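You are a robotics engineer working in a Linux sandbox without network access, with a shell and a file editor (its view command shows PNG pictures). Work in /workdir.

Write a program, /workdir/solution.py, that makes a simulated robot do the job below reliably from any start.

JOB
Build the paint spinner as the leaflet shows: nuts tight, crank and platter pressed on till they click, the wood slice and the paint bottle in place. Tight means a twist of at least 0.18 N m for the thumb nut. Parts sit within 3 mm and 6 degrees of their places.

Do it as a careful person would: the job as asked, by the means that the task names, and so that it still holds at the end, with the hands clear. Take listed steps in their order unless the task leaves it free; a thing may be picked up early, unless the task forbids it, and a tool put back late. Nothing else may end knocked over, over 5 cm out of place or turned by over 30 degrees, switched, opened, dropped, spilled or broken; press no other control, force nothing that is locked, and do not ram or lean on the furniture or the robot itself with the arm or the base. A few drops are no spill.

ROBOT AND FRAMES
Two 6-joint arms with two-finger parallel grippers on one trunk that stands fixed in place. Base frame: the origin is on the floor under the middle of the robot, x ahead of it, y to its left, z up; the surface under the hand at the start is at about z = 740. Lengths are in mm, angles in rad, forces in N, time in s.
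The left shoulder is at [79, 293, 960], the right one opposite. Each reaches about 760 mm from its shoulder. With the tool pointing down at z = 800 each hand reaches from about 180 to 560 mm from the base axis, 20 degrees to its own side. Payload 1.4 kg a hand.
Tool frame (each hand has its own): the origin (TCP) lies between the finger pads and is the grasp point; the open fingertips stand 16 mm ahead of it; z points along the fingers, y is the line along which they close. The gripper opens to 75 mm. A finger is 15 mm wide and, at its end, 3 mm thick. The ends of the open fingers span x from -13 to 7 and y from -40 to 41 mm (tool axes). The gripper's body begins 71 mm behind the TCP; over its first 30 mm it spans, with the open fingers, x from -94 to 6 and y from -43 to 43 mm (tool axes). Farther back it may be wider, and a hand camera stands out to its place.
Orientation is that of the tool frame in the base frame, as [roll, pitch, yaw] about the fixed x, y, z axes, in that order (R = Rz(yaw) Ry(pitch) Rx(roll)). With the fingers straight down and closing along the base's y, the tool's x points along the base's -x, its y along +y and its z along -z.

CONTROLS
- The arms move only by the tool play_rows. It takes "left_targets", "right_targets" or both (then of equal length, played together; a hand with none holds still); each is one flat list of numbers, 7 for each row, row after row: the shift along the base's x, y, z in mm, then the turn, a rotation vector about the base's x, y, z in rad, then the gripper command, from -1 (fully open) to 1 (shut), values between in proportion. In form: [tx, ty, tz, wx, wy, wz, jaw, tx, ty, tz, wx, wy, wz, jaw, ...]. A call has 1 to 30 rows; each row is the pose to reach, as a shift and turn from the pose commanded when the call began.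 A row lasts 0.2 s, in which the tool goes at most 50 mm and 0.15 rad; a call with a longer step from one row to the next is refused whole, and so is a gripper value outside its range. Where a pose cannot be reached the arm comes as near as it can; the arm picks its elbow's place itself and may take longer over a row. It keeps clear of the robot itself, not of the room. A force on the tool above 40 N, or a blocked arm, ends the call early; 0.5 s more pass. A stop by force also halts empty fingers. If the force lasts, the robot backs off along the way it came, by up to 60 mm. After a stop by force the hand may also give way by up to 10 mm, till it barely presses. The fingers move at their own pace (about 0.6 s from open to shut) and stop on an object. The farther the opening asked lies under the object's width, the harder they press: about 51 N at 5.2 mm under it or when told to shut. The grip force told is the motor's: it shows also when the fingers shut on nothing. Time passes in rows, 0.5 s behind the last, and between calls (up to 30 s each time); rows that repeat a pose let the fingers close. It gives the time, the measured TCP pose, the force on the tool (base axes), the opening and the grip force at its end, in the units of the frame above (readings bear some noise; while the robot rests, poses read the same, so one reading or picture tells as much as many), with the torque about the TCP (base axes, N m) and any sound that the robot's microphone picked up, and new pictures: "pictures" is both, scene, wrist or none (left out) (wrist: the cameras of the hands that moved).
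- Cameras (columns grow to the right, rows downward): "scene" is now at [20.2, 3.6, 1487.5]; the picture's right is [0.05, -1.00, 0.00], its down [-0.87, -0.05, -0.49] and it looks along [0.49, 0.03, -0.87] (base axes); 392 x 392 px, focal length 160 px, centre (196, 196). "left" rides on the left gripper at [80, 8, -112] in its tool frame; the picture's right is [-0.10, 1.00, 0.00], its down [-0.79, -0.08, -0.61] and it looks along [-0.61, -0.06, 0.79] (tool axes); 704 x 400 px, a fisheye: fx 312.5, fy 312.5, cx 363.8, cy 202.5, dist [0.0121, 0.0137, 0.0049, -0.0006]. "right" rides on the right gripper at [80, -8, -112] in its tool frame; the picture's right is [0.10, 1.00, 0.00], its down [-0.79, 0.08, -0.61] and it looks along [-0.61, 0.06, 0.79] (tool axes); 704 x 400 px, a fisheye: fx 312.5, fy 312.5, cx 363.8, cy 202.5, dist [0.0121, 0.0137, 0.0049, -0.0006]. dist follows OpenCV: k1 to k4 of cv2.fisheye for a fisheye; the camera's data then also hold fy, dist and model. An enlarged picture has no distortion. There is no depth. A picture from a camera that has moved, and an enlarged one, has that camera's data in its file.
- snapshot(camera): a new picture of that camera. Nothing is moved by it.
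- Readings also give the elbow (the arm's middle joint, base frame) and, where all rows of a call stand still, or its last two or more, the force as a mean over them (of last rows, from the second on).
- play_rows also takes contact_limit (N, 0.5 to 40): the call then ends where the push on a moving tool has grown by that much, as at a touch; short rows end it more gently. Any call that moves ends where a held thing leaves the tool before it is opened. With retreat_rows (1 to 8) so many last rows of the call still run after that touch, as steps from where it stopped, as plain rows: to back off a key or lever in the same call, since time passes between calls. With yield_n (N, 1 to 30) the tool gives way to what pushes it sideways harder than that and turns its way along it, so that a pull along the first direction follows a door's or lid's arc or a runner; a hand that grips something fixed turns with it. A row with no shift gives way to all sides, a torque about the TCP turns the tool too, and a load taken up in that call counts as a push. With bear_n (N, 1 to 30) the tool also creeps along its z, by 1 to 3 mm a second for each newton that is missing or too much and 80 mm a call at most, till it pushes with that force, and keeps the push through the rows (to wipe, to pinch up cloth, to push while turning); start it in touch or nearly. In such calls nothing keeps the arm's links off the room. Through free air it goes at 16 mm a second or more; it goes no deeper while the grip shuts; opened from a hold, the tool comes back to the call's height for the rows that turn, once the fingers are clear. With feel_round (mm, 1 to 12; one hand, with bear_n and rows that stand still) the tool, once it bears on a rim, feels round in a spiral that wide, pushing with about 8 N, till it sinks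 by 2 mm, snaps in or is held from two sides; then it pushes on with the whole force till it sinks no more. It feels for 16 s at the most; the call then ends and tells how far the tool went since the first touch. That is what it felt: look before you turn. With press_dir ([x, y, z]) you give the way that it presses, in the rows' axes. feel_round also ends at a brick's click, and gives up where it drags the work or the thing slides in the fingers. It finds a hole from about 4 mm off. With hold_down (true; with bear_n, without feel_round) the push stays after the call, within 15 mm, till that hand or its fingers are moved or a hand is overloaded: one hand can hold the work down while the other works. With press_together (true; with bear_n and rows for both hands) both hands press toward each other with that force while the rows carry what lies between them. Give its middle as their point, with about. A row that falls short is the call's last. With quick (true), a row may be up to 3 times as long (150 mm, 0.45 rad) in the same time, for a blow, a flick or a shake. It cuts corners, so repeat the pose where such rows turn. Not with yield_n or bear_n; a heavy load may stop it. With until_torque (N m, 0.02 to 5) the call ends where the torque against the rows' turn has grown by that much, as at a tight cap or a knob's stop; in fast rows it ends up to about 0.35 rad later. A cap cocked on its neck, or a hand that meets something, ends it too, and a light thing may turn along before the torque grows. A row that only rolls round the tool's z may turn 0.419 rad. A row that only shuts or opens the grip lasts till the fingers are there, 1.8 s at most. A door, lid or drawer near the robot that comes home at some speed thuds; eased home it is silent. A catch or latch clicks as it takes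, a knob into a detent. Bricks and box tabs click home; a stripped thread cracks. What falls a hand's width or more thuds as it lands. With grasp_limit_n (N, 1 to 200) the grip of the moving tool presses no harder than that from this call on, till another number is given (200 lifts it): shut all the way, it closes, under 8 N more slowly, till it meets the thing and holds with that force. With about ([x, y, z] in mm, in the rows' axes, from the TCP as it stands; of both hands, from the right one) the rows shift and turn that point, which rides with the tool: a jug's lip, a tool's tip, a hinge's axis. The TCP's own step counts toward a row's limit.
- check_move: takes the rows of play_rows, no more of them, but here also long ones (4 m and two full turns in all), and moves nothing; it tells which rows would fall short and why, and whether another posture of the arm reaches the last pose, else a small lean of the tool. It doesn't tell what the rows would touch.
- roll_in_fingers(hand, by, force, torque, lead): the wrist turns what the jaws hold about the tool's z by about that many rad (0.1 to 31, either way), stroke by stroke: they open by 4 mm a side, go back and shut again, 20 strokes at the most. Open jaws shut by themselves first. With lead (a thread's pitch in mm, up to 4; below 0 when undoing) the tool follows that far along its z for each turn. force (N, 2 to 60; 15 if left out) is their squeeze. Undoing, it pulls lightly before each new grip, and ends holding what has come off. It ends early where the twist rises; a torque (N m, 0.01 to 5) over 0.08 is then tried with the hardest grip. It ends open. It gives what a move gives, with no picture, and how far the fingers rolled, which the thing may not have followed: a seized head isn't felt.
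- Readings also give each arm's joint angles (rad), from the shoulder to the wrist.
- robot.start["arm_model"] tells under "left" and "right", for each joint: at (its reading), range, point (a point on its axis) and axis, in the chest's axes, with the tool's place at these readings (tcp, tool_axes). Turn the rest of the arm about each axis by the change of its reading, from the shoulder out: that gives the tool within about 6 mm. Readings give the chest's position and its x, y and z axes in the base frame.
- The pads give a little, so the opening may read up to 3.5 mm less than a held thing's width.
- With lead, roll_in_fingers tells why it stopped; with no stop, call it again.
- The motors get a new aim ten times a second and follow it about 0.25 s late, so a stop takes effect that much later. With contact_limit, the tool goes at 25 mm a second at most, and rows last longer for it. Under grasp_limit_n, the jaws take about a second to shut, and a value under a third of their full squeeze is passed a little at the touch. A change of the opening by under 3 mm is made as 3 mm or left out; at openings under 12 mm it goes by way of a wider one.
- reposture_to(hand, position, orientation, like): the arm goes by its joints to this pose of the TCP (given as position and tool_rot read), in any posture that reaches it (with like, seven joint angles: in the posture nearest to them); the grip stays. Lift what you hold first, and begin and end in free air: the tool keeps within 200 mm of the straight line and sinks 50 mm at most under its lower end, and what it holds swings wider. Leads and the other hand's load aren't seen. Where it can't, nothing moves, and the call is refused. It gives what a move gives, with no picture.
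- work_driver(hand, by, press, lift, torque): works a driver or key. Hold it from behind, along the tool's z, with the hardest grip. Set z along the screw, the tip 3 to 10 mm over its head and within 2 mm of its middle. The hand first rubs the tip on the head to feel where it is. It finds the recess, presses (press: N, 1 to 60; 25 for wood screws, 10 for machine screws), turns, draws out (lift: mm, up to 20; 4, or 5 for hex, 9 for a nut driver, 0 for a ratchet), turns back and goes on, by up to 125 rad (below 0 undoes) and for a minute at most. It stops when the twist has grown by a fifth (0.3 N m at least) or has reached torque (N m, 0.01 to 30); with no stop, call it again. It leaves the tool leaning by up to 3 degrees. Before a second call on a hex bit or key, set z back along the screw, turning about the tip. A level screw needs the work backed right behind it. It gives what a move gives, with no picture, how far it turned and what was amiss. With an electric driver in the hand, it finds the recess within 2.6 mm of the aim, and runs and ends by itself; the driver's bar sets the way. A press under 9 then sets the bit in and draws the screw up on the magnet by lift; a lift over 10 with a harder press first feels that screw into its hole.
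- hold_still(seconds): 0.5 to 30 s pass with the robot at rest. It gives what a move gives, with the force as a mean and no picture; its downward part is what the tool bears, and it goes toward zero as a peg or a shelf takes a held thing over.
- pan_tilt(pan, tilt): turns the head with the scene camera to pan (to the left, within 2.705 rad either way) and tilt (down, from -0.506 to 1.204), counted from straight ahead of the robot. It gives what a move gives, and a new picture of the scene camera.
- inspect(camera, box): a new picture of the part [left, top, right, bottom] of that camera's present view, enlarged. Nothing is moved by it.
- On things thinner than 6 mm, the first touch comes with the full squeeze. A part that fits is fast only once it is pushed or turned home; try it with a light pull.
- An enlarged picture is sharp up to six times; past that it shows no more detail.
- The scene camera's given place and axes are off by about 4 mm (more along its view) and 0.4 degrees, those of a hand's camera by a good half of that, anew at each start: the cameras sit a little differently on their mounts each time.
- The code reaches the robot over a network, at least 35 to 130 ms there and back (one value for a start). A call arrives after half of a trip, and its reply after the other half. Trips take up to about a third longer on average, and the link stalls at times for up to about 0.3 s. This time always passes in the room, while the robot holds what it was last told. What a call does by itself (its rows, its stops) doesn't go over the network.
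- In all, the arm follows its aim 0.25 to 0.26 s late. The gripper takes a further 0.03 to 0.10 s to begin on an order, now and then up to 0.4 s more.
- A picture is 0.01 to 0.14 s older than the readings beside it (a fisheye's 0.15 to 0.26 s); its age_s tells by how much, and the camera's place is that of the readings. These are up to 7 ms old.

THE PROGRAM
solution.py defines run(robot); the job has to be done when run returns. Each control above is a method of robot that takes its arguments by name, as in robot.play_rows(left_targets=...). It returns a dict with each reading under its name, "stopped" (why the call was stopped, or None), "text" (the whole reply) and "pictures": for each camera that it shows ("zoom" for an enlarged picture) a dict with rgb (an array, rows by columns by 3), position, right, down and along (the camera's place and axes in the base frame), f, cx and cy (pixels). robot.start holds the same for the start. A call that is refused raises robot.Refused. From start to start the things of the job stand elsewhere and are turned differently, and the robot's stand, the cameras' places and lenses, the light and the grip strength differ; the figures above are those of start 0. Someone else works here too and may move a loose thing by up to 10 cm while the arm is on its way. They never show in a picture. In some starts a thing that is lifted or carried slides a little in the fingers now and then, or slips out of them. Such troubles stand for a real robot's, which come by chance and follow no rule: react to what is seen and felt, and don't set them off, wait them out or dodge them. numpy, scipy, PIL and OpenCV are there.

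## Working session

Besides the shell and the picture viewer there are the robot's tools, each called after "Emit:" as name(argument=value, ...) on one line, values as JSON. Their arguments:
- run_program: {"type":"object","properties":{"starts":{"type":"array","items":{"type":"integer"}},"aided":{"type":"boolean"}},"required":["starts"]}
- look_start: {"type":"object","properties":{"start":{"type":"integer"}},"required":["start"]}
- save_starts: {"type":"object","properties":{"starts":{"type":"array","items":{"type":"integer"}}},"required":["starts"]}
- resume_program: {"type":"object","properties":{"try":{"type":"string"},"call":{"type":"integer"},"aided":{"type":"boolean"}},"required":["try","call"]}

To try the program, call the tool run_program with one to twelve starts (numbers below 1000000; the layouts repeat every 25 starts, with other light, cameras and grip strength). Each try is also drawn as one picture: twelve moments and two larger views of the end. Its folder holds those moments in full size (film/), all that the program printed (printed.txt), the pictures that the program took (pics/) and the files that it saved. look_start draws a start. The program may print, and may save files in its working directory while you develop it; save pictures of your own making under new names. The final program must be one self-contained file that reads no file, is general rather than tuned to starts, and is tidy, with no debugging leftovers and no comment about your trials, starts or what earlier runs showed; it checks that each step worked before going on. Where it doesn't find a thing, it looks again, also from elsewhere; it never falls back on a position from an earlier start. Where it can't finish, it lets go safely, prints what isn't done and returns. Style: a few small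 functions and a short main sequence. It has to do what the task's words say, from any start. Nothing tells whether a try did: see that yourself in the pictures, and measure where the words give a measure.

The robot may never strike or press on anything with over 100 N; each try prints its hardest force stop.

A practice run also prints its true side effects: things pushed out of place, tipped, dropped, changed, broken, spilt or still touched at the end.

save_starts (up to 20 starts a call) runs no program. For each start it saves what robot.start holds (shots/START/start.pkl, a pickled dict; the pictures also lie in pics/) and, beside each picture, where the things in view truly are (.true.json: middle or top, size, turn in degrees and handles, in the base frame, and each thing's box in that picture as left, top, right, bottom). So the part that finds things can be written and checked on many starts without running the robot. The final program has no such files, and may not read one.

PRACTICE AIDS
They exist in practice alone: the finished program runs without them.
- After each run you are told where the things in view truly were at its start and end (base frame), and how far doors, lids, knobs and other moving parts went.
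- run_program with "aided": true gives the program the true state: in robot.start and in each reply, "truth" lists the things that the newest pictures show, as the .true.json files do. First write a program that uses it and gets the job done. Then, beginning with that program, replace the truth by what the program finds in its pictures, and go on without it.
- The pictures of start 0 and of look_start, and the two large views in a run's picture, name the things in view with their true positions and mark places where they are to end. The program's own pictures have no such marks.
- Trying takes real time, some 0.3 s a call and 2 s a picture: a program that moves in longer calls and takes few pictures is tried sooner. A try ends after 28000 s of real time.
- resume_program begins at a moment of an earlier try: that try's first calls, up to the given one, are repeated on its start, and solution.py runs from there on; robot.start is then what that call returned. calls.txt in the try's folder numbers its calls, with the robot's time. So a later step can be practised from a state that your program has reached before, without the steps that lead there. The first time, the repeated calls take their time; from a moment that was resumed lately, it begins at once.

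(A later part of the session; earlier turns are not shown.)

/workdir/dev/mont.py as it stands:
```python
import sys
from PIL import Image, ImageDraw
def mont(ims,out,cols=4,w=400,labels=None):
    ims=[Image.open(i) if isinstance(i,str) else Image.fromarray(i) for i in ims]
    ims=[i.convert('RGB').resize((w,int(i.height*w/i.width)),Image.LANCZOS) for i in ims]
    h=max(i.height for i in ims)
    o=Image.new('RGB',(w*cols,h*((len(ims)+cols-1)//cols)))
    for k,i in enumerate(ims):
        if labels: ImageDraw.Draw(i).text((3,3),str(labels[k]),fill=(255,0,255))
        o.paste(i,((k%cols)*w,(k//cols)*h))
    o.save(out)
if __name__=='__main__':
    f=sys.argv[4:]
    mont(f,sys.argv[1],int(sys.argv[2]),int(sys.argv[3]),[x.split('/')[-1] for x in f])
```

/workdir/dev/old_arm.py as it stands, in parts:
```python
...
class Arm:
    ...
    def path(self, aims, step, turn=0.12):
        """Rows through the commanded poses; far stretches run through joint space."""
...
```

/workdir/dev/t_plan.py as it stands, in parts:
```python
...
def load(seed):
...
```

```bash
cd /workdir/dev; cat src/e_arm.py src/h_bench.py
```

```text
# ---------------------------------------------------------------- arms

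class Failure(Exception):
    """A step did not go as planned."""


class Stopped(Failure):
    """A move ended early."""


def heading_of(tool):
    return np.arctan2(-tool[0, 1], tool[1, 1])


class Arm:
    """One arm. Its readings are off by a shift and by a few degrees in the wrist's joints; pictures tell by how much.
    Its joints trail their commands, so each is led by its lag in the way that it last went, and by its sag."""

    LAG = np.array([3, 13, 9, 5, 4, 5]) * 1e-3

    def __init__(self, bench, side):
        self.bench, self.side, self.opening = bench, side, 75.0
        self.slip, self.twist, self.sag = np.zeros(3), np.zeros(6), np.zeros(6)
        self.held = self.pinch = self.grasp = self.source = self.last_grip = None
        self.misses = Counter()
        self.start_afresh()
        view = View(bench.state["pictures"][side])
        fingers, _ = refine([view], FingerOutline(self.told("width")), self.aim, (3, 3, 3, 1e-5, 1e-5, 1e-5),
                            windows=(5, 3, 1.5, 1))
        self.mount = inv(fingers) @ view.frame
        self.first_view, self.first_reading = self.masked(view), self.aim

    def start_afresh(self):
        self.aim, self.lead = self.reading(), np.zeros(6)
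        self.start_from_here()

    def start_from_here(self):
        """Let the next move begin where the hand is, not where it was sent."""
        self.goal = self.joints_now()

    def told(self, name):
        return self.bench.state[f"{self.side}_{name}"]

    def holds(self):
        return max(self.pinch.width - 4.5, 0.7) < self.told("width") < self.pinch.width + 3

    def reading(self):
        return pose(self.told("position"), Rotation.from_euler("xyz", self.told("tool_rot")).as_matrix())

    def joints_now(self):
        return inverse_kinematics(self.side, self.reading())[0]

    def joints(self, tools):
        """The joint readings, and the arm's stretch, at true poses of the tool."""
        joints, stretch = inverse_kinematics(self.side, pose(-self.slip) @ tools)
        return (joints.T - self.twist).T, stretch

    def pose_at(self, joints):
        return shifted(forward_kinematics(self.side, joints + self.twist), self.slip)

    def tool(self):
        return self.pose_at(self.joints_now())

    def learn(self, camera, reading):
        """Take over the correction that a located picture gives."""
        true, joints = camera @ inv(self.mount), inverse_kinematics(self.side, reading)[0]
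        wrists = [Rotation.from_matrix(rot(-UP * joints[0]) @ frame[:3, :3] @ TOOL_DOWN) for frame in (true, reading)]
        self.twist[3:] = wrap(wrists[0].as_euler("YXZ") - wrists[1].as_euler("YXZ"))
        self.slip = self.slip + true[:3, 3] - self.pose_at(joints)[:3, 3]

    def limits(self, tools, spare):
        """Whether these poses are near enough for the arm, and whether they are far enough from the trunk.
        Spare (1 for a working pose) leaves room for corrections."""
        joints, stretch = self.joints(tools)
        return ((stretch < 511 - 12 * spare) & (joints[3] < 1.5 - 0.05 * spare),
                trunk_gap(self.side, forward_kinematics(self.side, joints)) > 1 + 6 * spare)

    def reaches(self, tools, spare):
        return np.logical_and(*self.limits(tools, spare))

    def within_reach(self, frame, spare):
        inward = unit((SHOULDER[self.side] - frame[:3, 3]) * [1, 1, 0])
        for _ in range(200):
            near, far = self.limits(frame, spare)
            if near and far:
                break
            frame = shifted(frame, (1, 0, 0) if near else inward)
        return frame

    def line(self, start, end, step):
        """Poses along a straight line, turning the way that the wrist can."""
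        swings = [self.joints(frame)[0][0] for frame in (start, end)]
        turn = swings[1] + wrap(heading_of(end) - swings[1]) - swings[0] - wrap(heading_of(start) - swings[0])
        shift, rest = end[:3, 3] - start[:3, 3], rotvec(rot(-UP * turn) @ end[:3, :3] @ start[:3, :3].T)
        count = int(max(np.linalg.norm(shift) / step, np.hypot(turn, np.linalg.norm(rest)) / min(0.125, step / 80))) + 1
        return [pose(start[:3, 3] + shift * part, rot(UP * turn * part) @ rot(rest * part) @ start[:3, :3])
                for part in np.arange(1, count + 1) / count]

    def command(self):
        """The pose to send for the goal."""
        joints = self.goal + self.lead * self.LAG + self.sag
        joints[2:4] = max(joints[2], 0.24), min(joints[3], 1.53)
        return forward_kinematics(self.side, joints)

    def play(self, aims, **options):
        """Play commanded poses, one a row, or more where a row would be too long."""
        rows = []
        for last, aim in zip([self.aim] + aims, aims):
            move = inv(last) @ aim
            fits = np.linalg.norm(move[:3, 3]) < 49 and np.linalg.norm(rotvec(move[:3, :3])) < 0.147
            rows += [aim] if fits else self.line(last, aim, 45)
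        jaw = float(np.clip(1 - self.opening / 37.5, -1, 1))
        for part in np.array_split(rows, (len(rows) + 20) // 21):
            targets = [[*(aim[:3, 3] - self.aim[:3, 3]), *rotvec(aim[:3, :3] @ self.aim[:3, :3].T), jaw] for aim in part]
            reply = self.bench.call("play_rows", **{f"{self.side}_targets": np.ravel(targets).tolist()}, **options)
            self.aim = part[-1]
            if reply["stopped"]:
                self.start_afresh()
                raise Stopped(reply["stopped"])
            if "out of reach" in reply["text"]:
                self.start_from_here()
                self.aim = self.command()
                raise Failure(f"the {self.side} arm fell short")

    def move(self, *targets, step=35, pause=True, **options):
        """Go through true poses of the tool."""
        aims = []
        for target in targets:
            for frame in self.line(self.pose_at(self.goal), target, step):
                last, self.goal = self.goal, self.joints(self.within_reach(frame, 0.5 * (step > 20)))[0]
                self.lead = np.clip(self.lead + (self.goal - last) / 2e-3, -1, 1)
                aims.append(self.command())
            aims += aims[-1:] * pause
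        self.play(aims, **options)

    def settle(self, target, level=1.2, height=2.0):
        """Go to a pose in free air, again and again till the hand is that near it."""
        gain, most = (0.8, 0.06) if self.held and self.held.kind is BASE else (0.2, 0.008)
        for _ in range(4):
            self.move(target, step=6)
            goal, tool = self.pose_at(self.goal), self.tool()
            miss, turn = (goal - tool)[:3, 3], rotvec(goal[:3, :3] @ tool[:3, :3].T)
            note("  settle", miss, turn / DEG, self.sag * 1e3)  # dbg
            if np.linalg.norm(miss[:2]) < level and abs(miss[2]) < height and np.linalg.norm(turn) < 1.2 * DEG:
                break
            self.sag = np.clip(self.sag + gain * (self.goal - self.joints_now()), -most, most)
            self.start_from_here()

    def set_jaw(self, width, **options):
        self.opening = width
        self.play([self.aim] * 3, **options)

    def picture(self, box=None):
        """The hand camera's picture, or an enlarged part of it."""
        if box is None:
            return self.masked(View(self.bench.call("snapshot", camera=self.side)["pictures"][self.side]))
        return self.masked(View(self.bench.call("inspect", camera=self.side, box=list(map(float, box)))["pictures"]["zoom"]))

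    def masked(self, view):
        """The view at the camera's true pose, with the hand itself masked out."""
        tool = self.tool()
        view.frame = tool @ self.mount
        view.call = len(LOGGED.log) - 1  # dbg
        for sign in (1, -1):
            sections = finger_sections(self.told("width"), sign)
            for pair in zip(sections, sections[1:]):
                view.hide(apply(tool, np.vstack(pair)), int(view.focal / 130))
        view.hide(apply(tool, BODY), 6)
        return view


# ---------------------------------------------------------------- the robot at its table

NEAR_TABLE = (2.0, 2.0, 0.1, 1e-3, 1e-3, 0.05)
LYING = (2.0, 2.0, 0.1, 0.01, 0.01, 0.05)
PADS = pose((2, -10, 0), rot([-np.pi / 2, 0, 0]))    # the tool frame in one that has the pads' faces level
IN_HAND = (2.0, 2.0, 0.3, 0.02, 0.02, 0.1)


def fit_on_table(views, kind, shape, frame, others):
    freedom = LYING if kind.fallen else NEAR_TABLE
    frame, share = refine(views, shape, frame, freedom, others)
    return (frame, share) if kind is BASE else refine(views[1:], shape, frame, freedom, others, (0.8, 0.6))


class Bench:
    """The robot, the table and where the things on it are believed to be."""

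    def __init__(self, robot):
        self.robot, self.state = robot, robot.start
        self.arms = [Arm(self, side) for side in SHOULDER]
        self.base, self.steps = Thing(BASE, np.eye(4), BASE.shape), leaflet_steps()
        self.things, self.mounted, self.parked, self.scene_error = [], [], set(), np.zeros(6)
        self.clicked, self.doubtful = False, None    # doubtful: a seat on which its part may have been left
        self.dropped = set()

    def call(self, control, **arguments):
        try:
            reply = getattr(self.robot, control)(**arguments)
        except self.robot.Refused as refusal:
            raise Failure(f"{control} was refused: {refusal}") from None
        if "left_position" in reply:
            self.state = reply
        self.clicked |= any(sound in str(reply.get("heard")) for sound in ("snap", "click"))
        return reply

    def others(self, thing):
        return [other for other in self.things if other is not thing]

    def loose(self):
        return [thing for thing in self.others(self.base) if thing.kind]

    def unfitted(self, kind):
        return kind.count - sum(seat.kind is kind for seat in self.mounted)

    def count_in(self, thing, seat):
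        """From now on the thing is a part of the base."""
        self.mounted.append(seat)
        self.things, self.doubtful = self.others(thing), None
        self.base.shape = assembly(self.mounted)

    def travel(self, arm, target):
        """Up, across and down, clear of all that stands near the way."""
        here, needed = arm.tool(), 0.0
        way = np.linspace(here[:2, 3], target[:2, 3], 12)
        for thing in self.others(arm.held):
            if thing.kind and np.linalg.norm(way - thing.frame[:2, 3], axis=1).min() < thing.shape.radius + 140:
                needed = max(needed, thing.shape.height)
        points = np.vstack([hand_points(75)] + ([apply(arm.grasp, arm.held.shape.hull)] if arm.held else []))
        ends = [shifted(end, UP * max(0, TABLE_Z + needed + 22 - apply(end, points)[:, 2].min())) for end in (here, target)]
        arm.move(*ends, target)

    def park(self, arm):
        if arm not in self.parked:
            sign = np.sign(SHOULDER[arm.side][1])
            self.travel(arm, pose((200, 540 * sign, 960), tool_rotation(0.9 * sign, 0)))
            self.parked.add(arm)

    def make_way_for(self, carry):
        self.park(self.arms[carry.arm is self.arms[0]])
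        self.parked.discard(carry.arm)
        carry.arm.last_grip = carry.key

    def scene_pictures(self):
        """Enlarged pictures that cover the table."""
        for arm in self.arms:
            self.park(arm)
        whole = View(self.call("pan_tilt", pan=0.0, tilt=1.0)["pictures"]["scene"])
        (_, far), (_, near), (left, _), (right, _) = whole.project(
            [(870, 0, TABLE_Z), (190, 0, TABLE_Z), (400, 660, TABLE_Z), (400, -660, TABLE_Z)])
        return [View(self.call("inspect", camera="scene", box=[u, v, u + 76, v + 76])["pictures"]["zoom"])
                for v in np.arange(far, near - 10, 68) for u in np.linspace(max(0, left), min(392, right) - 76, 5)]

    def map_table(self, views, kinds):
        self.table = TableMap([view.nudged(self.scene_error) for view in views])
        survey = Survey(self.table)
        carried = [seat.kind for seat in self.steps if seat in self.mounted or seat is self.doubtful]
        last = [on_table(self.base.frame)] if carried else []
        bases = survey.find(BASE, 1, self.base.shape, carried, last)
        if not bases:
            raise Failure("the base is not to be seen")
        self.base, self.top = bases[0], survey.top
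        self.things = bases + survey.find(GUARD, self.unfitted(GUARD), GUARD.shape) + survey.leaflet()
        self.things += [thing for kind in kinds for thing in survey.find(kind, self.unfitted(kind), kind.shape)]
        self.table.learn_grain(cv2.erode(np.uint8(survey.unclaimed & survey.wooden()), disc(3)) > 0)

    def calibrate(self):
        """Measure the scene camera's tilt and height, and then each arm's error, by the hands' first pictures."""
        def located():
            starts = [(arm, arm.first_view.without(self.things, 4)) for arm in self.arms]
            return {arm: view for arm, view in starts if self.table.locate(view, 30) is not None}

        views, self.scene_error = self.scene_pictures(), np.zeros(6)
        self.map_table(views, ())
        starts = list(located().values())
        self.scene_error = np.r_[0, 0, 0, self.table.tilt_error(starts) if starts else (0, 0), 0]
        self.map_table(views, ())
        frame, _ = refine([self.table.view], BASE.shape, self.base.frame, (4, 4, 6, 1e-6, 1e-6, 0.02), windows=(1.5, 1, 1, 1))
        self.scene_error[2] = TABLE_Z - frame[2, 3]
        self.map_table(views, PARTS)
        for arm, view in located().items():
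            arm.learn(view.frame, arm.first_reading)
            note("start error", arm.side, arm.slip, arm.twist[3:] / DEG)  # dbg
        note("scene error", len(starts), self.scene_error[2], self.scene_error[3:5] / DEG)  # dbg

    def survey(self):
        """Find all things anew."""
        self.map_table(self.scene_pictures(), PARTS)
        note("survey", len(self.things), self.base.frame[:2, 3], yaw_of(self.base.frame) / DEG)  # dbg

    def look(self, arm, *subjects):
        """The hand camera's picture, placed by the table's grain, and an enlarged one round these points."""
        self.call("hold_still", seconds=0.5)
        wide = arm.picture()
        if arm.held:
            arm.held.frame = arm.tool() @ arm.grasp
        bare = wide.without(self.things, 4)
        if any(self.table.locate(bare, reach) is not None for reach in (12, 30)):
            arm.learn(bare.frame, arm.reading())
            wide.frame = bare.frame
            note("  fix", wide.call, self.table.quality, arm.slip, arm.twist[3:] / DEG)  # dbg
        else: note("  NO FIX", wide.call)  # dbg
        if arm.held:
            arm.held.frame = arm.tool() @ arm.grasp
            subjects += (apply(arm.held.frame, arm.held.shape.hull),)
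        limit = np.array(wide.rgb.shape[1::-1]) - 1
        pixels = np.clip(wide.project(np.vstack(subjects)), 0, limit)
        low, high = pixels.min(axis=0), pixels.max(axis=0)
        size = np.clip((high - low).max() + 36, 120, limit[1])
        corner = np.clip((low + high - size) / 2, 0, limit - size)
        return wide, arm.picture([*corner, *(corner + size)])

    def find_again(self, arm, thing, views, reach, screens=(), felt=False):
        """Bring the pose of a thing on the table up to date. One that is felt in the fingers needs no evidence."""
        others = [other for other in self.others(thing) if apart(other.frame, thing.frame) < 180] + list(screens)
        turns = np.arange(-2, 3) * 2.0 / thing.shape.radius if thing.kind.symmetry in (1, 2) else turns_of(thing.kind)
        frame = on_table(thing.frame) if thing.kind is BASE else thing.frame
        _, frame = search(views[0], thing.shape, frame, 1 if thing.kind.fallen else reach, turns, others)
        frame, share = fit_on_table(views, thing.kind, thing.shape, frame, others)
        note("  see", thing.kind.name, frame[:3, 3] - thing.frame[:3, 3], wrap(yaw_of(frame) - yaw_of(thing.frame)) / DEG, "ev%.2f" % evidence(views, thing.shape, frame, others), share)  # dbg
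        shot(views, thing.shape, frame, others, share)  # dbg
        if not felt and evidence(views, thing.shape, frame, others) < thing.kind.least:
            raise Failure(f"the {thing.kind.name} is not where it was")
        thing.frame = frame

    def tell_side(self, thing, views):
        """Find out on which of its sides a part rests; False where the pictures do not show it at all."""
        others, fits = [other for other in self.others(thing) if apart(other.frame, thing.frame) < 180], []
        for kind in thing.kind.part, *thing.kind.part.falls:
            for turns in filter(len, np.array_split(all_turns(kind), 4)):
                _, frame = search(views[0], kind.shape, on_table(thing.frame), 6 + kind.shape.radius // 3, turns, others)
                frame, share = fit_on_table(views, kind, kind.shape, frame, others)
                fits.append(((agreement(views[1], kind.shape, frame, others)[0] + 0.5 * share - 0.35).sum(), share, kind, frame))
        _, share, thing.kind, thing.frame = max(fits, key=lambda fit: fit[0])
        thing.shape = thing.kind.shape
        note(" SIDE", thing.kind.name, thing.frame[:2, 3], [thing.kind.part, *thing.kind.part.falls].index(thing.kind), np.array([max(f[0] for f in fits if f[2] is k) for k in (thing.kind.part, *thing.kind.part.falls)]), share + evidence(views[1:], thing.shape, thing.frame, others))  # dbg
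        shot(views, thing.shape, thing.frame, others, share)  # dbg
        return share + evidence(views[1:], thing.shape, thing.frame, others) > 0.7

    def check_grasp(self, arm, views):
        """Bring the pose of the held thing in the hand up to date: it may have slid or swung between the pads."""
        view, shape, grasp = copy.copy(views[1]), arm.held.shape, PADS @ arm.grasp
        view.frame, others = PADS @ arm.mount, [Thing(None, PADS @ inv(arm.tool()) @ self.base.frame, self.base.shape)]
        directions = edge_directions(view, scale_at(view, grasp)) * (view.free > 0)[..., None]
        swings = np.arange(-3, 4) * min(4 * DEG, 2.5 / shape.radius)
        slides = [search(view, shape, upright(0, 0, 0, swing) @ grasp, 14, directions=directions) for swing in swings]
        fits = [refine([view], shape, frame, IN_HAND, others, (1.5, 0.8, 0.6, 0.6))
                for frame in [grasp] + [frame for _, frame in sorted(slides, key=lambda slide: -slide[0])[:3]]]
        scores = [share + 0.5 * evidence([view], shape, frame, others) - 0.01 * apart(frame, grasp) for frame, share in fits]
        grasp, share = fits[np.argmax(scores - 0.03 * (np.arange(len(fits)) > 0))]
        grasp = inv(PADS) @ grasp
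        note("  grasp", grasp[:3, 3] - arm.grasp[:3, 3], rotvec(grasp[:3, :3] @ arm.grasp[:3, :3].T) / DEG, share, arm.told("width"))  # dbg
        shot(views, arm.held.shape, arm.tool() @ grasp, (), share)  # dbg
        if share < 0.4:
            raise Failure(f"the {arm.held.kind.name} is not in the hand as it was")
        arm.grasp, arm.held.frame = grasp, arm.tool() @ grasp
```

Emit:
save_starts(starts=[205])

```text
shots/205: start.pkl, pics/000_scene.true.json, pics/000_right.true.json, pics/000_left.true.json
```

```bash
cd /workdir/dev; cat src/a_geom.py; cat src/i_hand.py
```

```text
import copy
import itertools
from collections import Counter
from contextlib import suppress
from dataclasses import dataclass, field, replace

import cv2
import numpy as np
from scipy.spatial.transform import Rotation

TABLE_Z = 740.0
DEG = np.pi / 180
UP = np.array([0.0, 0.0, 1.0])


# ---------------------------------------------------------------- poses (4 x 4 matrices, mm)

def rot(vector):
    return Rotation.from_rotvec(vector).as_matrix()


def rotvec(matrix):
    return Rotation.from_matrix(matrix).as_rotvec()


def pose(position=(0, 0, 0), rotation=np.eye(3)):
    out = np.eye(4)
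    out[:3, :3], out[:3, 3] = rotation, position
    return out


def upright(x, y, z, yaw=0.0):
    return pose((x, y, z), rot(UP * yaw))


def yaw_of(frame):
    return np.arctan2(frame[1, 0], frame[0, 0])


def on_table(frame):
    return upright(*frame[:2, 3], TABLE_Z, yaw_of(frame))


def inv(frame):
    return pose(-frame[:3, :3].T @ frame[:3, 3], frame[:3, :3].T)


def apply(frame, points):
    return np.asarray(points) @ frame[:3, :3].T + frame[:3, 3]


def apart(a, b):
    """Level distance between two poses."""
    return np.linalg.norm(a[:2, 3] - b[:2, 3])


def lean_of(frame):
    return np.arccos(np.clip(frame[2, 2], -1, 1))


def shifted(frame, shift):
    return pose(frame[:3, 3] + shift, frame[:3, :3])


def wrap(angle, period=2 * np.pi):
    return (angle + period / 2) % period - period / 2


def unit(vectors):
    return vectors / (np.linalg.norm(vectors, axis=-1, keepdims=True) + 1e-9)


# ---------------------------------------------------------------- kinematics

SHOULDER = {"left": np.array([60.0, 300.0, 960.0]), "right": np.array([60.0, -300.0, 960.0])}
SHOULDER_OFFSET, UPPER_ARM, FOREARM, WRIST_LINK = 20.0, 264.0, 252.2, 74.0
WRIST_IN_TOOL = np.array([-44.0, 0.0, -166.3])
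TOOL_DOWN = np.diag([-1.0, 1.0, -1.0])
PLATE_CORNER = np.array([160.0, 440.0, 880.0])


def tool_rotation(heading, tilt):
    """Fingers down, closing level and across the heading, tips leaning ahead by tilt."""
    return rot(UP * heading) @ rot([0, -tilt, 0]) @ TOOL_DOWN


def inverse_kinematics(side, tool):
    """Swing, shoulder, elbow bend, wrist pitch, wrist side and roll for tool poses, and the arm's stretch."""
    x, y, z = (tool[..., :3, :3] @ WRIST_IN_TOOL + tool[..., :3, 3] - SHOULDER[side]).T
    swing = np.arctan2(y, x)
    hand = rot(-np.multiply.outer(swing, UP)) @ tool[..., :3, :3] @ TOOL_DOWN
    lean, aside = np.arctan2(-hand[..., 0, 2], hand[..., 2, 2]), np.arcsin(np.clip(-hand[..., 1, 2], -1, 1))
    roll = np.arctan2(hand[..., 1, 0], hand[..., 1, 1])
    out = np.hypot(x, y) - SHOULDER_OFFSET - WRIST_LINK * np.sin(lean)
    up = z + WRIST_LINK * np.cos(lean)
    stretch = np.hypot(out, up)
    bend = np.arccos(np.clip((stretch ** 2 - UPPER_ARM ** 2 - FOREARM ** 2) / (2 * UPPER_ARM * FOREARM), -1, 1))
    shoulder = np.arctan2(out, up) - np.arctan2(FOREARM * np.sin(bend), UPPER_ARM + FOREARM * np.cos(bend))
    return np.array([swing, shoulder, bend, np.pi - 0.240 - shoulder - bend - lean, aside, roll]), stretch


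def forward_kinematics(side, joints):
    swing, shoulder, bend, pitch, aside, roll = joints
    lean = np.pi - 0.240 - shoulder - bend - pitch
    out = SHOULDER_OFFSET + UPPER_ARM * np.sin(shoulder) + FOREARM * np.sin(shoulder + bend) + WRIST_LINK * np.sin(lean)
    up = UPPER_ARM * np.cos(shoulder) + FOREARM * np.cos(shoulder + bend) - WRIST_LINK * np.cos(lean)
    wrist = SHOULDER[side] + np.transpose([out * np.cos(swing), out * np.sin(swing), up])
    turn = Rotation.from_euler("ZYX", np.transpose([swing, -lean, aside])).as_matrix() @ rot(np.multiply.outer(roll, UP))
    tool = np.eye(4) + np.zeros((*np.shape(swing), 4, 4))
    tool[..., :3, :3], tool[..., :3, 3] = turn @ TOOL_DOWN, wrist - turn @ TOOL_DOWN @ WRIST_IN_TOOL
    return tool


def trunk_gap(side, tool):
    """How far the gripper's body and its camera stay from the plate that carries the arms, and from the shoulder."""
    body, camera = (tool[..., :3, :] @ [*point, 1] for point in ((-44, 0, -60), (80, 0, -112)))
    gaps = [np.linalg.norm(np.maximum(np.abs(point) - PLATE_CORNER, 0), axis=-1) for point in (body, camera)]
    return np.min([gaps[0] - 88, gaps[1] - 33, np.linalg.norm((camera - SHOULDER[side])[..., :2], axis=-1) - 105], axis=0)


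# ---------------------------------------------------------------- handling

TIGHT = 0.3       # twist to be read on a nut, the wrist's friction included
SLANT = 12 * DEG  # of a socket as it is set on its hub
TRIES = 7


def outline(thing):
    return apply(thing.frame, thing.shape.hull)


def raised(frame, height):
    return shifted(frame, UP * height)


def pick(bench, arm, thing, carry):
    kind, thing.frame, arm.pinch, arm.opening = thing.kind, carry.start, carry.pinch, carry.pinch.opening
    clear = max(30, thing.shape.height - carry.pinch.height + 20)
    bench.travel(arm, raised(thing.frame @ carry.grip, clear))
    bench.find_again(arm, thing, bench.look(arm, outline(thing)), 14)
    arm.settle(raised(thing.frame @ carry.grip, clear - 8), 3, 6)
    arm.move(raised(thing.frame @ carry.grip, 10), step=8)
    bench.find_again(arm, thing, bench.look(arm, outline(thing)), 4)
    arm.settle(raised(thing.frame @ carry.grip, -1), 2.2, 2)
    if np.linalg.norm((arm.tool() - thing.frame @ carry.grip)[:3, 3]) > 5.5:
        raise Failure(f"the fingers do not get round the {kind.name}")
    arm.set_jaw(0, grasp_limit_n=carry.pinch.squeeze)
    note(" width", arm.told("width"), arm.told("gripper_force"), arm.told("contact_force"))  # dbg
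    if not arm.holds():
        raise Failure(f"the fingers missed the {kind.name}")
    bench.find_again(arm, thing, bench.look(arm, outline(thing)), 6, felt=True)
    arm.held, arm.grasp, arm.source = thing, inv(arm.tool()) @ thing.frame, thing.frame
    note(" picked", (arm.grasp @ carry.grip)[:3, 3], rotvec((arm.grasp @ carry.grip)[:3, :3]) / DEG)  # dbg


def let_go(arm):
    """Open the fingers and draw them up, clear of the thing."""
    thing, arm.held = arm.held, None
    thing.frame = arm.tool() @ arm.grasp
    arm.start_from_here()
    arm.move(raised(arm.tool(), -3))
    arm.set_jaw(arm.pinch.opening)
    arm.move(raised(arm.tool(), max(26, thing.shape.height - arm.pinch.height + 12)), step=10)


def put_down(bench, arm, frame):
    thing, unloaded = arm.held, arm.sag
    if thing.kind is BASE:
        arm.settle(raised(arm.tool(), 16), 6, 4)
        arm.move(raised(frame, 16) @ inv(arm.grasp), step=15)
        bench.look(arm)
    else:
        bench.travel(arm, raised(frame, 25) @ inv(arm.grasp))
        with suppress(Failure):
            bench.check_grasp(arm, bench.look(arm))
    arm.settle(raised(frame, 14) @ inv(arm.grasp), 3, 5)
    arm.sag = unloaded
    arm.move(raised(frame, -6) @ inv(arm.grasp), step=3)
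    let_go(arm)
    thing.frame = on_table(thing.frame)
    if thing.kind.fallen:
        thing.shape = Shape(ring(0, max(thing.shape.height, thing.kind.part.shape.height), 60))
    else:
        bench.find_again(arm, thing, bench.look(arm, outline(thing)), 10)


def meshing_yaw(bench, arm, seat, views):
    """The nearest turn of the held gear at which its teeth fall between those of the gear before it."""
    before = bench.mounted[-1]
    frame, _ = locate_on_seat(bench, before, views, [arm.held])
    before.yaw = yaw_of(frame)
    teeth = seat.kind.symmetry
    return seat.yaw + wrap((np.pi - before.kind.symmetry * before.yaw) / teeth - seat.yaw, 2 * np.pi / teeth)


def locate_on_seat(bench, seat, views, others=(), heights=(0,)):
    """The pose, on the base, of a part that should be on its seat, and the evidence for it."""
    shape, others, found = seat.kind.shape, [Thing(BASE, bench.base.frame, BASE.shape), *others], []
    for height in heights:
        _, frame = search(views[1], shape, raised(bench.base.frame @ seat.frame(), height), 0, turns_of(seat.kind), others)
        found.append(refine(views[1:], shape, frame, (0.2, 0.2, 3, 0.02, 0.02, 0.05), others))
    frame, share = max(found, key=lambda entry: entry[1])
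    shot(views, shape, frame, others, share)  # dbg
    return inv(bench.base.frame) @ frame, evidence(views, shape, frame, others)


def look_at_seat(bench, arm, seat, heights):
    """The pose, on the base, of the part on a seat, at one of about these heights; None if it is not there."""
    views = bench.look(arm, apply(bench.base.frame @ seat.frame(), seat.kind.shape.hull))
    bench.find_again(arm, bench.base, views, 10, [Thing(None, bench.base.frame @ seat.frame(), seat.kind.shape)])
    frame, seen = locate_on_seat(bench, seat, views, heights=heights)
    note(" SEATED", seat.kind.name, frame[:3, 3] - (seat.x, seat.y, seat.z), lean_of(frame) / DEG, wrap(yaw_of(frame) - seat.yaw) / DEG, seen)  # dbg
    return frame if seen > (0.2 if seat.kind is BOTTLE else 0.36) else None


def sits_well(seat, frame):
    return frame is not None and abs(frame[2, 3] - seat.z - seat.rise) < 2.5 and lean_of(frame) < 4 * DEG


def update_rise(bench, arm, seat):
    """Measure how far a part that is being screwed or pressed on still stands over its place."""
    frame = look_at_seat(bench, arm, seat, (0, -2))
    if frame is None:
        raise Failure(f"the {seat.kind.name} is not to be seen on its seat")
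    seat.rise, seat.yaw = frame[2, 3] - seat.z, yaw_of(frame)
    bench.base.shape = assembly(bench.mounted)


def hover(bench, arm, seat):
    """Bring the held part right over its seat, just clear of the pin. Returns the seat's pose."""
    height = seat.entry + 22
    bench.travel(arm, raised(bench.base.frame @ seat.frame(), height) @ inv(arm.grasp))
    for reach in (14, 3, 3, 3):
        views = bench.look(arm, apply(bench.base.frame @ seat.frame(), [[0, 0, 0]]))
        bench.check_grasp(arm, views)
        bench.find_again(arm, bench.base, views, reach)
        if seat.kind in GEARS[1:]:
            seat.yaw = meshing_yaw(bench, arm, seat, views)
        target = bench.base.frame @ seat.frame()
        miss = inv(target) @ arm.held.frame
        note(" hover", miss[:3, 3] - UP * seat.entry, rotvec(miss[:3, :3]) / DEG)  # dbg
        if reach == 3 and np.linalg.norm(miss[:2, 3]) < 1.5 and lean_of(miss) < 1.2 * DEG:
            break
        arm.settle(raised(target, seat.entry + 7) @ inv(arm.grasp), 1.2, 4)
    return target


def offset_from(arm, target):
    return (arm.tool() @ arm.grasp - target)[:3, 3]


def slant_on(bench, arm, target, entry):
    """Tip a held socket so that its low side takes the hub's edge, draw it up against that and stand it upright."""
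    def at(slant, forward, height, side=0.0):
        place = target[:3, 3] + forward * ahead + side * across + height * UP
        return pose(place, rot(np.cross(ahead, UP) * slant) @ target[:3, :3]) @ inv(arm.grasp)

    across = unit(arm.tool()[:3, 1] * [1, 1, 0])
    choices = []
    for ahead in np.cross(across, UP) * [[1], [-1]]:
        tools = np.array([at(SLANT, 0, entry), at(SLANT, 12, entry)])
        gap = clearances(tools, arm.pinch.width, bench.others(arm.held)).min()
        choices.append((min(gap, 6) - 20 * (~arm.reaches(tools, 0.2)).any(), ahead))
    ahead = max(choices, key=lambda choice: choice[0])[1]
    arm.settle(at(SLANT, -2.5, entry + 7), 1.2, 3)
    arm.move(at(SLANT, -2.5, entry - 12), step=3)
    note("  slant", ahead, offset_from(arm, target), arm.told("contact_force"))  # dbg
    arm.move(*(at(SLANT, forward, entry - 12, 1.5 * (-1) ** forward) for forward in range(-2, 13)), step=4, pause=False)
    note("  drawn", offset_from(arm, target), arm.told("contact_force"))  # dbg
    arm.move(at(-SLANT / 5, 6, -9), at(0, 0, -8), step=2)
    note("  stood", offset_from(arm, target), arm.told("contact_force"))  # dbg


def rub_round(arm, target, height, aim, centre):
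    """Move the held part in a spiral while it is pushed down toward a height over the target."""
    turns = np.arange(1, 25) * np.pi / 4
    spiral = (1.5 + 0.2 * turns)[:, None] * np.c_[np.cos(turns), np.sin(turns)] + centre
    arm.move(*(shifted(target, (*point, height)) @ inv(arm.grasp) for point in (*spiral, aim)), pause=False)
    note("  circled", offset_from(arm, target), arm.told("contact_force"))  # dbg


def sink(arm, target, entry, slack=1.5):
    """Lower the held part onto a pose under light pressure. Where it lands on the rim, lift it and aim off;
    where it catches, rub it round."""
    def at(height):
        return shifted(target, (*aim, height)) @ inv(arm.grasp)

    aim, pecks = np.zeros(2), 0
    while (before := offset_from(arm, target)[2]) > slack:
        arm.move(at(max(min(before - 13, entry - 9), -8)), step=3)
        *miss, height = offset_from(arm, target)
        note("  sink", offset_from(arm, target), arm.told("contact_force"))  # dbg
        if height > max(slack, entry - 3) and pecks < 2:
            aim, pecks = aim - 0.8 * np.array(miss), pecks + 1
            arm.move(at(entry + 6), step=4)
            note("  peck", offset_from(arm, target), arm.told("contact_force"))  # dbg
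        elif height > max(slack, before - 2):
            rub_round(arm, target, height - 10, aim, aim - miss)
            if offset_from(arm, target)[2] > height - 2:
                break


def mount(bench, arm, seat):
    thing, bench.doubtful = arm.held, seat
    for number in range(6):
        target = hover(bench, arm, seat)
        if seat.kind in (CRANK, PLATTER) and number % 3 < 2:
            slant_on(bench, arm, target, seat.entry)
        else:
            sink(arm, target, seat.entry)
        if seat.kind is GUARD:    # held by its wall, it can tip so far that the hand does not feel it rest on the collar
            rub_round(arm, target, -6, (0, 0), -offset_from(arm, target)[:2])
        if offset_from(arm, target)[2] < min(2.5, seat.entry / 2):
            break
        arm.start_from_here()
        arm.move(raised(arm.tool(), 15), step=5)
    else:
        raise Failure(f"the {seat.kind.name} does not go onto its seat")
    let_go(arm)
    frame = look_at_seat(bench, arm, seat, (0, 3))
    if not sits_well(seat, frame):
        raise Failure(f"the {seat.kind.name} does not sit well")
    seat.yaw = yaw_of(frame)
    bench.count_in(thing, seat)


def work_place(bench, kind, frame, lean):
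    """The arm that works best at a pose on the base, and its tool's pose from there."""
    holds = Holds(bench.arms, kind, bench.base.frame @ frame, bench.others(bench.base) + [Thing(
        None, bench.base.frame, assembly([seat for seat in bench.mounted if seat.kind is not kind]))], 25, lean)
    carry = holds.carry_to(holds)
    if not np.isfinite(carry.cost):
        raise Failure(f"no arm reaches the {kind.name}")
    bench.make_way_for(carry)
    note("WORK", kind.name, carry.arm.side, np.arccos(-carry.grip[2, 2]) / DEG, carry.cost)  # dbg
    return carry.arm, inv(bench.base.frame @ frame) @ carry.start @ carry.grip


def twist_home(arm):
    """Turn the gripped nut on by small steps; True once it has held against the full twist twice running."""
    start, firm = arm.tool(), 0
    for turn in np.arange(1, 13) * 0.03:
        arm.move(start @ upright(0, 0, 0, turn))
        note("  turn", turn / DEG, rotvec((inv(start) @ arm.tool())[:3, :3]) / DEG, np.array(arm.told("moment")) * 10, arm.told("contact_force"))  # dbg
        firm = firm + 1 if arm.told("moment")[2] > TIGHT else 0
        if firm >= 2 and turn > 0.13:
            return True
    return False


def tighten(bench, seat):
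    """Screw a nut down, stroke by stroke, till it is tight."""
    def at(turn, height=0.0):
        return bench.base.frame @ upright(seat.x, seat.y, seat.z + seat.rise + height, turn) @ grip

    arm, grip = work_place(bench, NUT, upright(seat.x, seat.y, seat.z + seat.rise), 0.01)
    turns = np.linspace(1.4, -1.3, 28) - arm.joints(at(0))[0][5]
    barred = np.flatnonzero(~arm.reaches(np.array([at(turn, 3) for turn in turns]), 0.5))
    first, last = max(np.split(turns, barred), key=len)[[1, -1]]
    arm.pinch, tight = NUT.pinches[0], False
    arm.opening = arm.pinch.opening
    bench.travel(arm, at(first, 20))
    for stroke in range(26):
        if tight or stroke % 3 == 0:
            update_rise(bench, arm, seat)
        if tight and seat.rise < 2:
            arm.move(at(first, 25), step=10)
            return
        arm.settle(at(first), 1.8, 2.5)
        arm.set_jaw(0, grasp_limit_n=200)
        note("  stroke", arm.told("width"), (inv(at(first)) @ arm.tool())[:3, 3], arm.told("contact_force"), np.array(arm.told("moment")) * 10)  # dbg
        if not arm.holds():
            raise Failure("the fingers missed the thumb nut")
        try:
            arm.move(at(last, -3), step=5 if seat.rise < 2 else 10, pause=False, until_torque=TIGHT)
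            tight = False
        except Stopped:
            tight = twist_home(arm)
        note("  stroked", tight, arm.told("width"), rotvec((inv(at(0)) @ arm.tool())[:3, :3]) / DEG, (inv(at(0)) @ arm.tool())[:3, 3], arm.told("contact_force"), np.array(arm.told("moment")) * 10)  # dbg
        arm.start_from_here()
        arm.set_jaw(arm.pinch.opening)
        arm.move(at(first, 3), step=10)
    raise Failure("the thumb nut does not come tight")


def press_home(bench, seat):
    """Push on the middle of a part with the shut fingers, harder and harder, till it clicks."""
    def at(shift):
        return shifted(bench.base.frame @ top @ tip, shift)

    top = upright(seat.x, seat.y, seat.z + seat.rise + (19 if seat.kind is CRANK else 16.5))
    arm, tip = work_place(bench, PUSH_POINT, top, 0.25)
    arm.opening = 0
    bench.travel(arm, at(28 * UP))
    update_rise(bench, arm, seat)
    arm.settle(at(6 * UP), 1.5, 3)
    push = -10 * UP
    while push[2] > -110 and not bench.clicked:
        arm.move(at(push), step=3)
        force = np.array(arm.told("contact_force"))
        note("  press", push, (arm.tool() - at(0))[:3, 3], rotvec((inv(at(0)) @ arm.tool())[:3, :3]) / DEG, force, arm.told("moment"))  # dbg
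        push += [*(0.9 * force[:2]), -np.clip(34 - force[2], 2, 9)]
    arm.move(at(0), at(28 * UP), step=10)
    update_rise(bench, arm, seat)
    if not bench.clicked:
        raise Failure(f"the {seat.kind.name} has not clicked")


def carry_out(bench, thing, carry, seat=None):
    if not np.isfinite(carry.cost):
        raise Failure(f"no arm can take the {thing.kind.name} there")
    note("CARRY", thing.kind.name, carry.arm.side, np.arccos(-carry.grip[2, 2]) / DEG, carry.to_seat, carry.start[:2, 3], carry.end[:2, 3], carry.cost)  # dbg
    arm = carry.arm
    bench.make_way_for(carry)
    pick(bench, arm, thing, carry)
    if carry.to_seat:
        seat.yaw = yaw_of(inv(bench.base.frame) @ carry.end)
        mount(bench, arm, seat)
    else:
        put_down(bench, arm, carry.end)


def clear_way(bench, thing):
    """Move a part that keeps the hand from a thing; False where there is none."""
    if blocker := blocker_of(bench, thing):
        keep_out = Thing(None, thing.frame, Shape(ring(0, 1, 120)))
        carry_out(bench, blocker, plan_aside(bench, blocker, bench.base.frame, [keep_out]))
    return blocker is not None


def place_base(bench):
    site = plan_site(bench)
    if site is bench.base.frame:
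        return
    keep_out = [Thing(None, frame, BASE.shape) for frame in sweep(bench.base.frame, site)]
    for thing in in_the_way(bench, site):
        carry_out(bench, thing, plan_aside(bench, thing, site, keep_out))
    here = Holds(bench.arms, BASE, bench.base.frame, bench.things)
    carry_out(bench, bench.base, here.carry_to(Holds(bench.arms, BASE, site, bench.others(bench.base))))
    bench.survey()


def fetch_early(bench):
    """Bring in the parts that would be shut off later."""
    for thing in bench.loose():
        if walled_in(bench, thing):
            built = Thing(None, bench.base.frame, assembly(bench.steps))
            carry_out(bench, thing, plan_aside(bench, thing, built.frame, [built]))


def look_down_on(bench, top):
    """Bring a hand's camera over a pose that is given on the base."""
    arm, tip = work_place(bench, PUSH_POINT, top, 0.25)
    arm.opening = 75
    bench.travel(arm, raised(bench.base.frame @ top @ tip, 15))
    return arm


def left_on_seat(bench, seat):
    """The part that an earlier try may have left on or over its seat."""
    height = max(seat.z + seat.entry + seat.kind.shape.height, bench.base.shape.height)
    arm = look_down_on(bench, upright(seat.x, seat.y, height))
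    frame = look_at_seat(bench, arm, seat, np.arange(0, seat.entry + 2, 2.5))
    return None if frame is None else Thing(seat.kind, bench.base.frame @ frame, seat.kind.shape)


def has_fallen(bench, thing):
    """Whether a part lies on another side than its underside. One that was dropped or seems to is seen from close by."""
    if not (thing.kind.fallen or thing.kind.falls and thing.kind in bench.dropped):
        return False
    arm = look_down_on(bench, inv(bench.base.frame) @ raised(on_table(thing.frame), thing.kind.part.shape.height + 10))
    if not bench.tell_side(thing, bench.look(arm, outline(thing))):
        bench.things.remove(thing)
        return False
    return thing.kind.fallen


def stand_up(bench):
    """Turn the fallen parts upright again, by up to a quarter turn at a time."""
    for _ in range(5):
        thing = next((thing for thing in bench.loose() if has_fallen(bench, thing)), None)
        if thing is None:
            return
        bench.dropped.add(thing.kind.part)
        clear_way(bench, thing)
        carry_out(bench, thing, plan_tumble(bench, thing))
        bench.survey()
    raise Failure(f"the {thing.kind.name} does not stay upright")


def fit_part(bench, seat):
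    """Bring a part to its seat, by way of the table where one grip does not do."""
    things = [thing for thing in bench.things if thing.kind is seat.kind]
    if (bench.doubtful or len(things) < bench.unfitted(seat.kind)) and (thing := left_on_seat(bench, seat)):
        if sits_well(seat, inv(bench.base.frame) @ thing.frame):
            seat.yaw = yaw_of(inv(bench.base.frame) @ thing.frame)
            bench.count_in(thing, seat)
            return bench.survey()
        things = [thing]
        bench.things.append(thing)
    if not things:
        raise Failure(f"no {seat.kind.name} is to be seen")
    for _ in range(4):
        carry, thing = min(((plan_carry(bench, thing, seat), thing) for thing in things), key=lambda plan: plan[0].cost)
        if not clear_way(bench, thing):
            carry_out(bench, thing, carry, seat)
            if carry.to_seat:
                return None
    raise Failure(f"the {seat.kind.name} does not come within reach of its seat")


def back_off(bench):
    """Put back or let go of what a hand holds, and lift it clear."""
    for arm in set(bench.arms) - bench.parked:
        arm.start_from_here()
        arm.misses[arm.last_grip] += 1
        arm.sag = arm.sag.clip(-0.004, 0.004)
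        if arm.held and arm.holds():
            bench.doubtful = None
            arm.move(raised(arm.tool(), 10 if arm.held.kind is BASE else 30), step=5)
            put_down(bench, arm, arm.source)
        else:
            bench.dropped |= {arm.held.kind.part} if arm.held else set()
            arm.held = None
            arm.set_jaw(max(arm.opening, min(75, arm.told("width") + 14)))
            arm.move(raised(arm.tool(), 40), step=8)


def attempt(bench, step, *arguments):
    """Carry out a step; after a setback, free the hands, look round and begin it anew."""
    for number in range(1, TRIES + 1):
        try:
            if number > 1:
                note("RETRY", number)  # dbg
                back_off(bench)
                bench.survey()
                stand_up(bench)
            return step(bench, *arguments)
        except Failure as failure:
            print(f"Setback: {failure}")
            note("SETBACK", failure)  # dbg
            if number == TRIES:
                raise


def build(bench):
    if not RESUME:  # dbg
        attempt(bench, Bench.calibrate)
        attempt(bench, place_base)
        attempt(bench, fetch_early)
    if RESUME and bench.mounted and bench.mounted[-1].rise > 1.5: attempt(bench, tighten if bench.mounted[-1].kind is NUT else press_home, bench.mounted[-1])  # dbg
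    for seat in bench.steps[len(bench.mounted):]:
        checkpoint(bench, bench.steps)  # dbg
        bench.clicked = False
        attempt(bench, fit_part, seat)
        if seat.rise:
            checkpoint(bench, bench.steps)  # dbg
            attempt(bench, tighten if seat.kind is NUT else press_home, seat)


def run(robot):
    if RESUME: bench = resumed(robot)  # dbg
    else:  # dbg
        bench = Bench(robot)
    try:
        build(bench)
        print("The paint spinner is built.")
    except Failure as failure:
        missing = ", ".join(seat.kind.name for seat in bench.steps if seat not in bench.mounted)
        print(f"Not finished: {failure}. Not fitted: {missing}.")
        with suppress(Failure):
            back_off(bench)
    for arm in bench.arms:
        with suppress(Failure):
            bench.park(arm)
    final_pictures(bench)  # dbg
```

```bash
cd /workdir; cat > /tmp/a.py <<'E'
import pickle,glob,sys,numpy as np
sys.path.insert(0,'dev')
import solution as S
np.set_printoptions(precision=2,suppress=True,linewidth=200)
for d in sorted(glob.glob('shots/*/start.pkl'),key=lambda p:int(p.split('/')[1])):
    s=pickle.load(open(d,'rb'))
    print(d.split('/')[1],int(d.split('/')[1])%25,[ (np.array(s[f'{k}_position']), s[f'{k}_joint angles'][4]) for k in ('left','right')], s['chest position'])
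E
PYTHONPATH=/workdir python3 /tmp/a.py; cat dev/replay.py; cat dev/lib.py
```

```text
import pickle, glob, numpy as np, cv2
class Refused(Exception): pass
class Fake:
    Refused=Refused
    def __init__(s,run):
        s.run=run; s.log,s.notes=pickle.load(open(run+'/log.pkl','rb')); s.i=0; s.files={}
        F={c:sorted(glob.glob(f'{run}/pics/*_{c}.png'),key=lambda f:int(f.split('/')[-1].split('_')[0])) for c in('scene','left','right','zoom')}
        for i,e in enumerate(s.log):
            for c in e[2].get('pictures',{}): s.files[i,c]=F[c].pop(0) if F[c] else None
        s.start=s.reply(0)
    def file(s,i): return [f for (j,c),f in s.files.items() if j==i][0]
    def pic(s,i): return list(s.reply(i)['pictures'].values())[0]
    def reply(s,i):
        r=dict(s.log[i][2]); r['pictures']={c:dict(p,rgb=cv2.imread(s.files[i,c])[...,::-1].copy()) for c,p in r.get('pictures',{}).items()}
        return r
    def __getattr__(s,name):
        def call(**k):
            s.i+=1
            if s.i>=len(s.log): raise SystemExit('end of log')
            if s.log[s.i][0]!=name: raise SystemExit(f'diverged at {s.i}: {name} vs {s.log[s.i][0]}')
            if 'refused' in s.log[s.i][2]: raise Refused(s.log[s.i][2]['refused'])
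            return s.reply(s.i)
        return call
import sys,pickle,glob,time
sys.path.insert(0,'/workdir/dev')
for _f in sorted(glob.glob('/workdir/dev/src/*.py')): exec(compile(open(_f).read(),_f,'exec'))
from mont import mont
from replay import Fake
np.set_printoptions(precision=2,suppress=True,linewidth=170)
def grid_pic(view,T,ua,va,ur,vr,s=4,w=0,step=10):
    """rectify on the plane of frame T spanned by axes ua (right), va (down)"""
    U,V=np.meshgrid(np.arange(ur[0],ur[1],np.sign(ur[1]-ur[0])/s),np.arange(vr[0],vr[1],np.sign(vr[1]-vr[0])/s))
    P=np.full(U.shape+(3,),float(w)); P[...,ua]=U; P[...,va]=V
    im=view.sample(view.rgb,view.project(apply(T,P))).copy()
    for k in range(int(min(ur))//step*step,int(max(ur))+1,step):
        c=int(abs(k-ur[0])*s); im[:,c:c+1]=im[:,c:c+1]*.6+(np.array([100,0,0]) if k==0 else np.array([0,100,100])); cv2.putText(im,str(k),(c+1,10),0,.3,(255,255,0))
    for k in range(int(min(vr))//step*step,int(max(vr))+1,step):
        c=int(abs(k-vr[0])*s); im[c:c+1]=im[c:c+1]*.6+(np.array([100,0,0]) if k==0 else np.array([0,100,100])); cv2.putText(im,str(k),(1,c+10),0,.3,(255,255,0))
    return im
def draw(view,shape,frame,im=None,col=(255,0,255),others=(),k=1,spacing=1.0):
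    if im is None: im=cv2.resize(view.rgb,None,fx=k,fy=k,interpolation=cv2.INTER_CUBIC)
    p,t=shape.edges(frame,view,others,spacing)
    if len(p):
        for u in (view.project(apply(frame,p))+.5)*k-.5: cv2.circle(im,tuple(np.int32(u*8)),8,col,-1,cv2.LINE_AA,3)
    return im
def save(im,f='/tmp/o.png'): cv2.imwrite(f,np.clip(im,0,255).astype(np.uint8)[...,::-1])
def tiles_of(F):
    out=[]
    for i,e in enumerate(F.log):
        if e[0]=='inspect' and e[1]['camera']=='scene': out.append(View(F.pic(i)))
        elif out: break
    return out
def note(*a): pass
class LOGGED: log=[0]
def shot(*a): pass
def checkpoint(*a): pass
KINDS=(BASE,COVER,GUARD,*PARTS[1:])Traceback (most recent call last):
  File "/tmp/a.py", line 3, in <module>
    import solution as S
  File "/workdir/solution.py", line 7, in <module>
    import cv2
ModuleNotFoundError: No module named 'cv2'
```

View /workdir/shots/205/pics/000_scene.png

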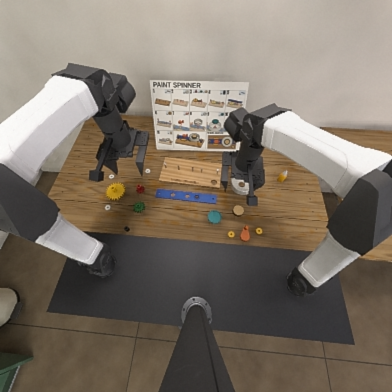

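```bash
cd /workdir; which -a python python3; python -c "import cv2; print(cv2.__version__)"; cat dev/build.sh; sed -i '/import solution/d' /tmp/a.py; python3 /tmp/a.py
```

```text
/bin/python
/bin/python3
4.12.0
#!/bin/sh
cd /workdir; cat dev/src/*.py "$@" dev/devlog.py > solution.py; python3 -c "import solution"; python3 -m pyflakes solution.py 2>/dev/null | head
0 0 [(array([352.9, 178.2, 962.2]), 1.288), (array([ 310.7, -121.5,  989.1]), 1.386)] [-0.1, -0.1, 959.9]
1 1 [(array([290.9, 420.7, 958.9]), 1.23), (array([ 339. , -201.3,  960.9]), 1.267)] [0.1, -0.0, 959.8]
2 2 [(array([318. , 235.9, 980.6]), 1.325), (array([ 293.3, -415.7,  995.8]), 1.377)] [-0.0, 0.0, 960.1]
3 3 [(array([266.8, 459.1, 959.6]), 1.236), (array([ 259.8, -468.6,  984.6]), 1.333)] [0.0, 0.0, 959.9]
4 4 [(array([ 249.2,  480.1, 1027.2]), 1.503), (array([ 274.7, -446.9,  959.9]), 1.243)] [0.0, -0.0, 959.9]
5 5 [(array([347.3, 181.5, 961.7]), 1.307), (array([268.4, -42.8, 962.1]), 1.302)] [0.2, -0.1, 959.9]
6 6 [(array([ 266.9,  454.9, 1017.6]), 1.466), (array([ 297.2, -152.5, 1004.2]), 1.424)] [-0.0, 0.2, 960.0]
7 7 [(array([304.1, 140.7, 960.9]), 1.26), (array([ 301.9, -140.6, 1018.1]), 1.489)] [-0.1, -0.0, 960.0]
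8 8 [(array([346.8, 192.9, 960.6]), 1.274), (array([ 312.5, -121. ,  983.9]), 1.368)] [-0.1, 0.2, 960.1]
9 9 [(array([313.5, 118.8, 960.8]), 1.279), (array([ 239.1, -485.8, 1012.2]), 1.443)] [0.0, 0.1, 960.0]
10 10 [(array([ 259.6,   81.4, 1007.2]), 1.447), (array([ 330.3, -214.6,  960.7]), 1.26)] [0.0, 0.0, 960.0]
11 11 [(array([ 302. ,  142.8, 1011.2]), 1.459), (array([ 277.2, -441.3, 1009.1]), 1.431)] [0.0, 0.0, 959.9]
12 12 [(array([268.4, 456.2, 959.8]), 1.239), (array([ 301.1, -143.3,  960.7]), 1.257)] [-0.2, 0.0, 959.8]
13 13 [(array([288.5, 170.3, 988.2]), 1.349), (array([266.6, -59.4, 983.3]), 1.37)] [0.0, 0.1, 959.9]
14 14 [(array([326.7, 279.6, 960.9]), 1.253), (array([265.7, -59. , 962. ]), 1.283)] [-0.1, -0.1, 960.0]
15 15 [(array([331.2, 214.6, 960.1]), 1.257), (array([320., -91., 961.]), 1.309)] [-0.1, -0.1, 959.8]
16 16 [(array([288.9, 418.1, 958.6]), 1.239), (array([ 334.9, -207.6,  960.8]), 1.262)] [-0.1, -0.0, 960.1]
17 17 [(array([ 276.2,  440.7, 1008. ]), 1.433), (array([ 280.9, -180.1, 1020.4]), 1.475)] [0.1, -0.0, 959.9]
18 18 [(array([ 282.7,  433.6, 1008.7]), 1.428), (array([ 301.2, -142.5,  986.9]), 1.361)] [0.0, 0.1, 959.9]
19 19 [(array([308.5, 124.5, 997.2]), 1.419), (array([ 354.4, -171.1,  960.8]), 1.3)] [0.0, 0.1, 959.9]
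20 20 [(array([305.3, 132. , 992.5]), 1.391), (array([ 313.3, -117. ,  984.9]), 1.377)] [-0.1, -0.1, 960.1]
21 21 [(array([ 295.5,  155.9, 1014.9]), 1.463), (array([ 306.5, -130.9,  998.7]), 1.414)] [0.1, -0.0, 959.9]
22 22 [(array([297.3, 407.2, 958.9]), 1.239), (array([ 313.5, -240. ,  962. ]), 1.243)] [0.1, 0.0, 960.0]
23 23 [(array([290.5, 351.4, 999.5]), 1.389), (array([270.6,  31. , 962.7]), 1.41)] [-0.2, 0.0, 960.0]
24 24 [(array([286.6, 424.3, 959.8]), 1.239), (array([ 310.6, -243.4,  997.6]), 1.388)] [0.0, -0.1, 960.0]
205 5 [(array([ 313.7,  238.9, 1025.3]), 1.515), (array([ 315.7, -108.5,  961.7]), 1.297)] [0.1, -0.0, 960.1]
```

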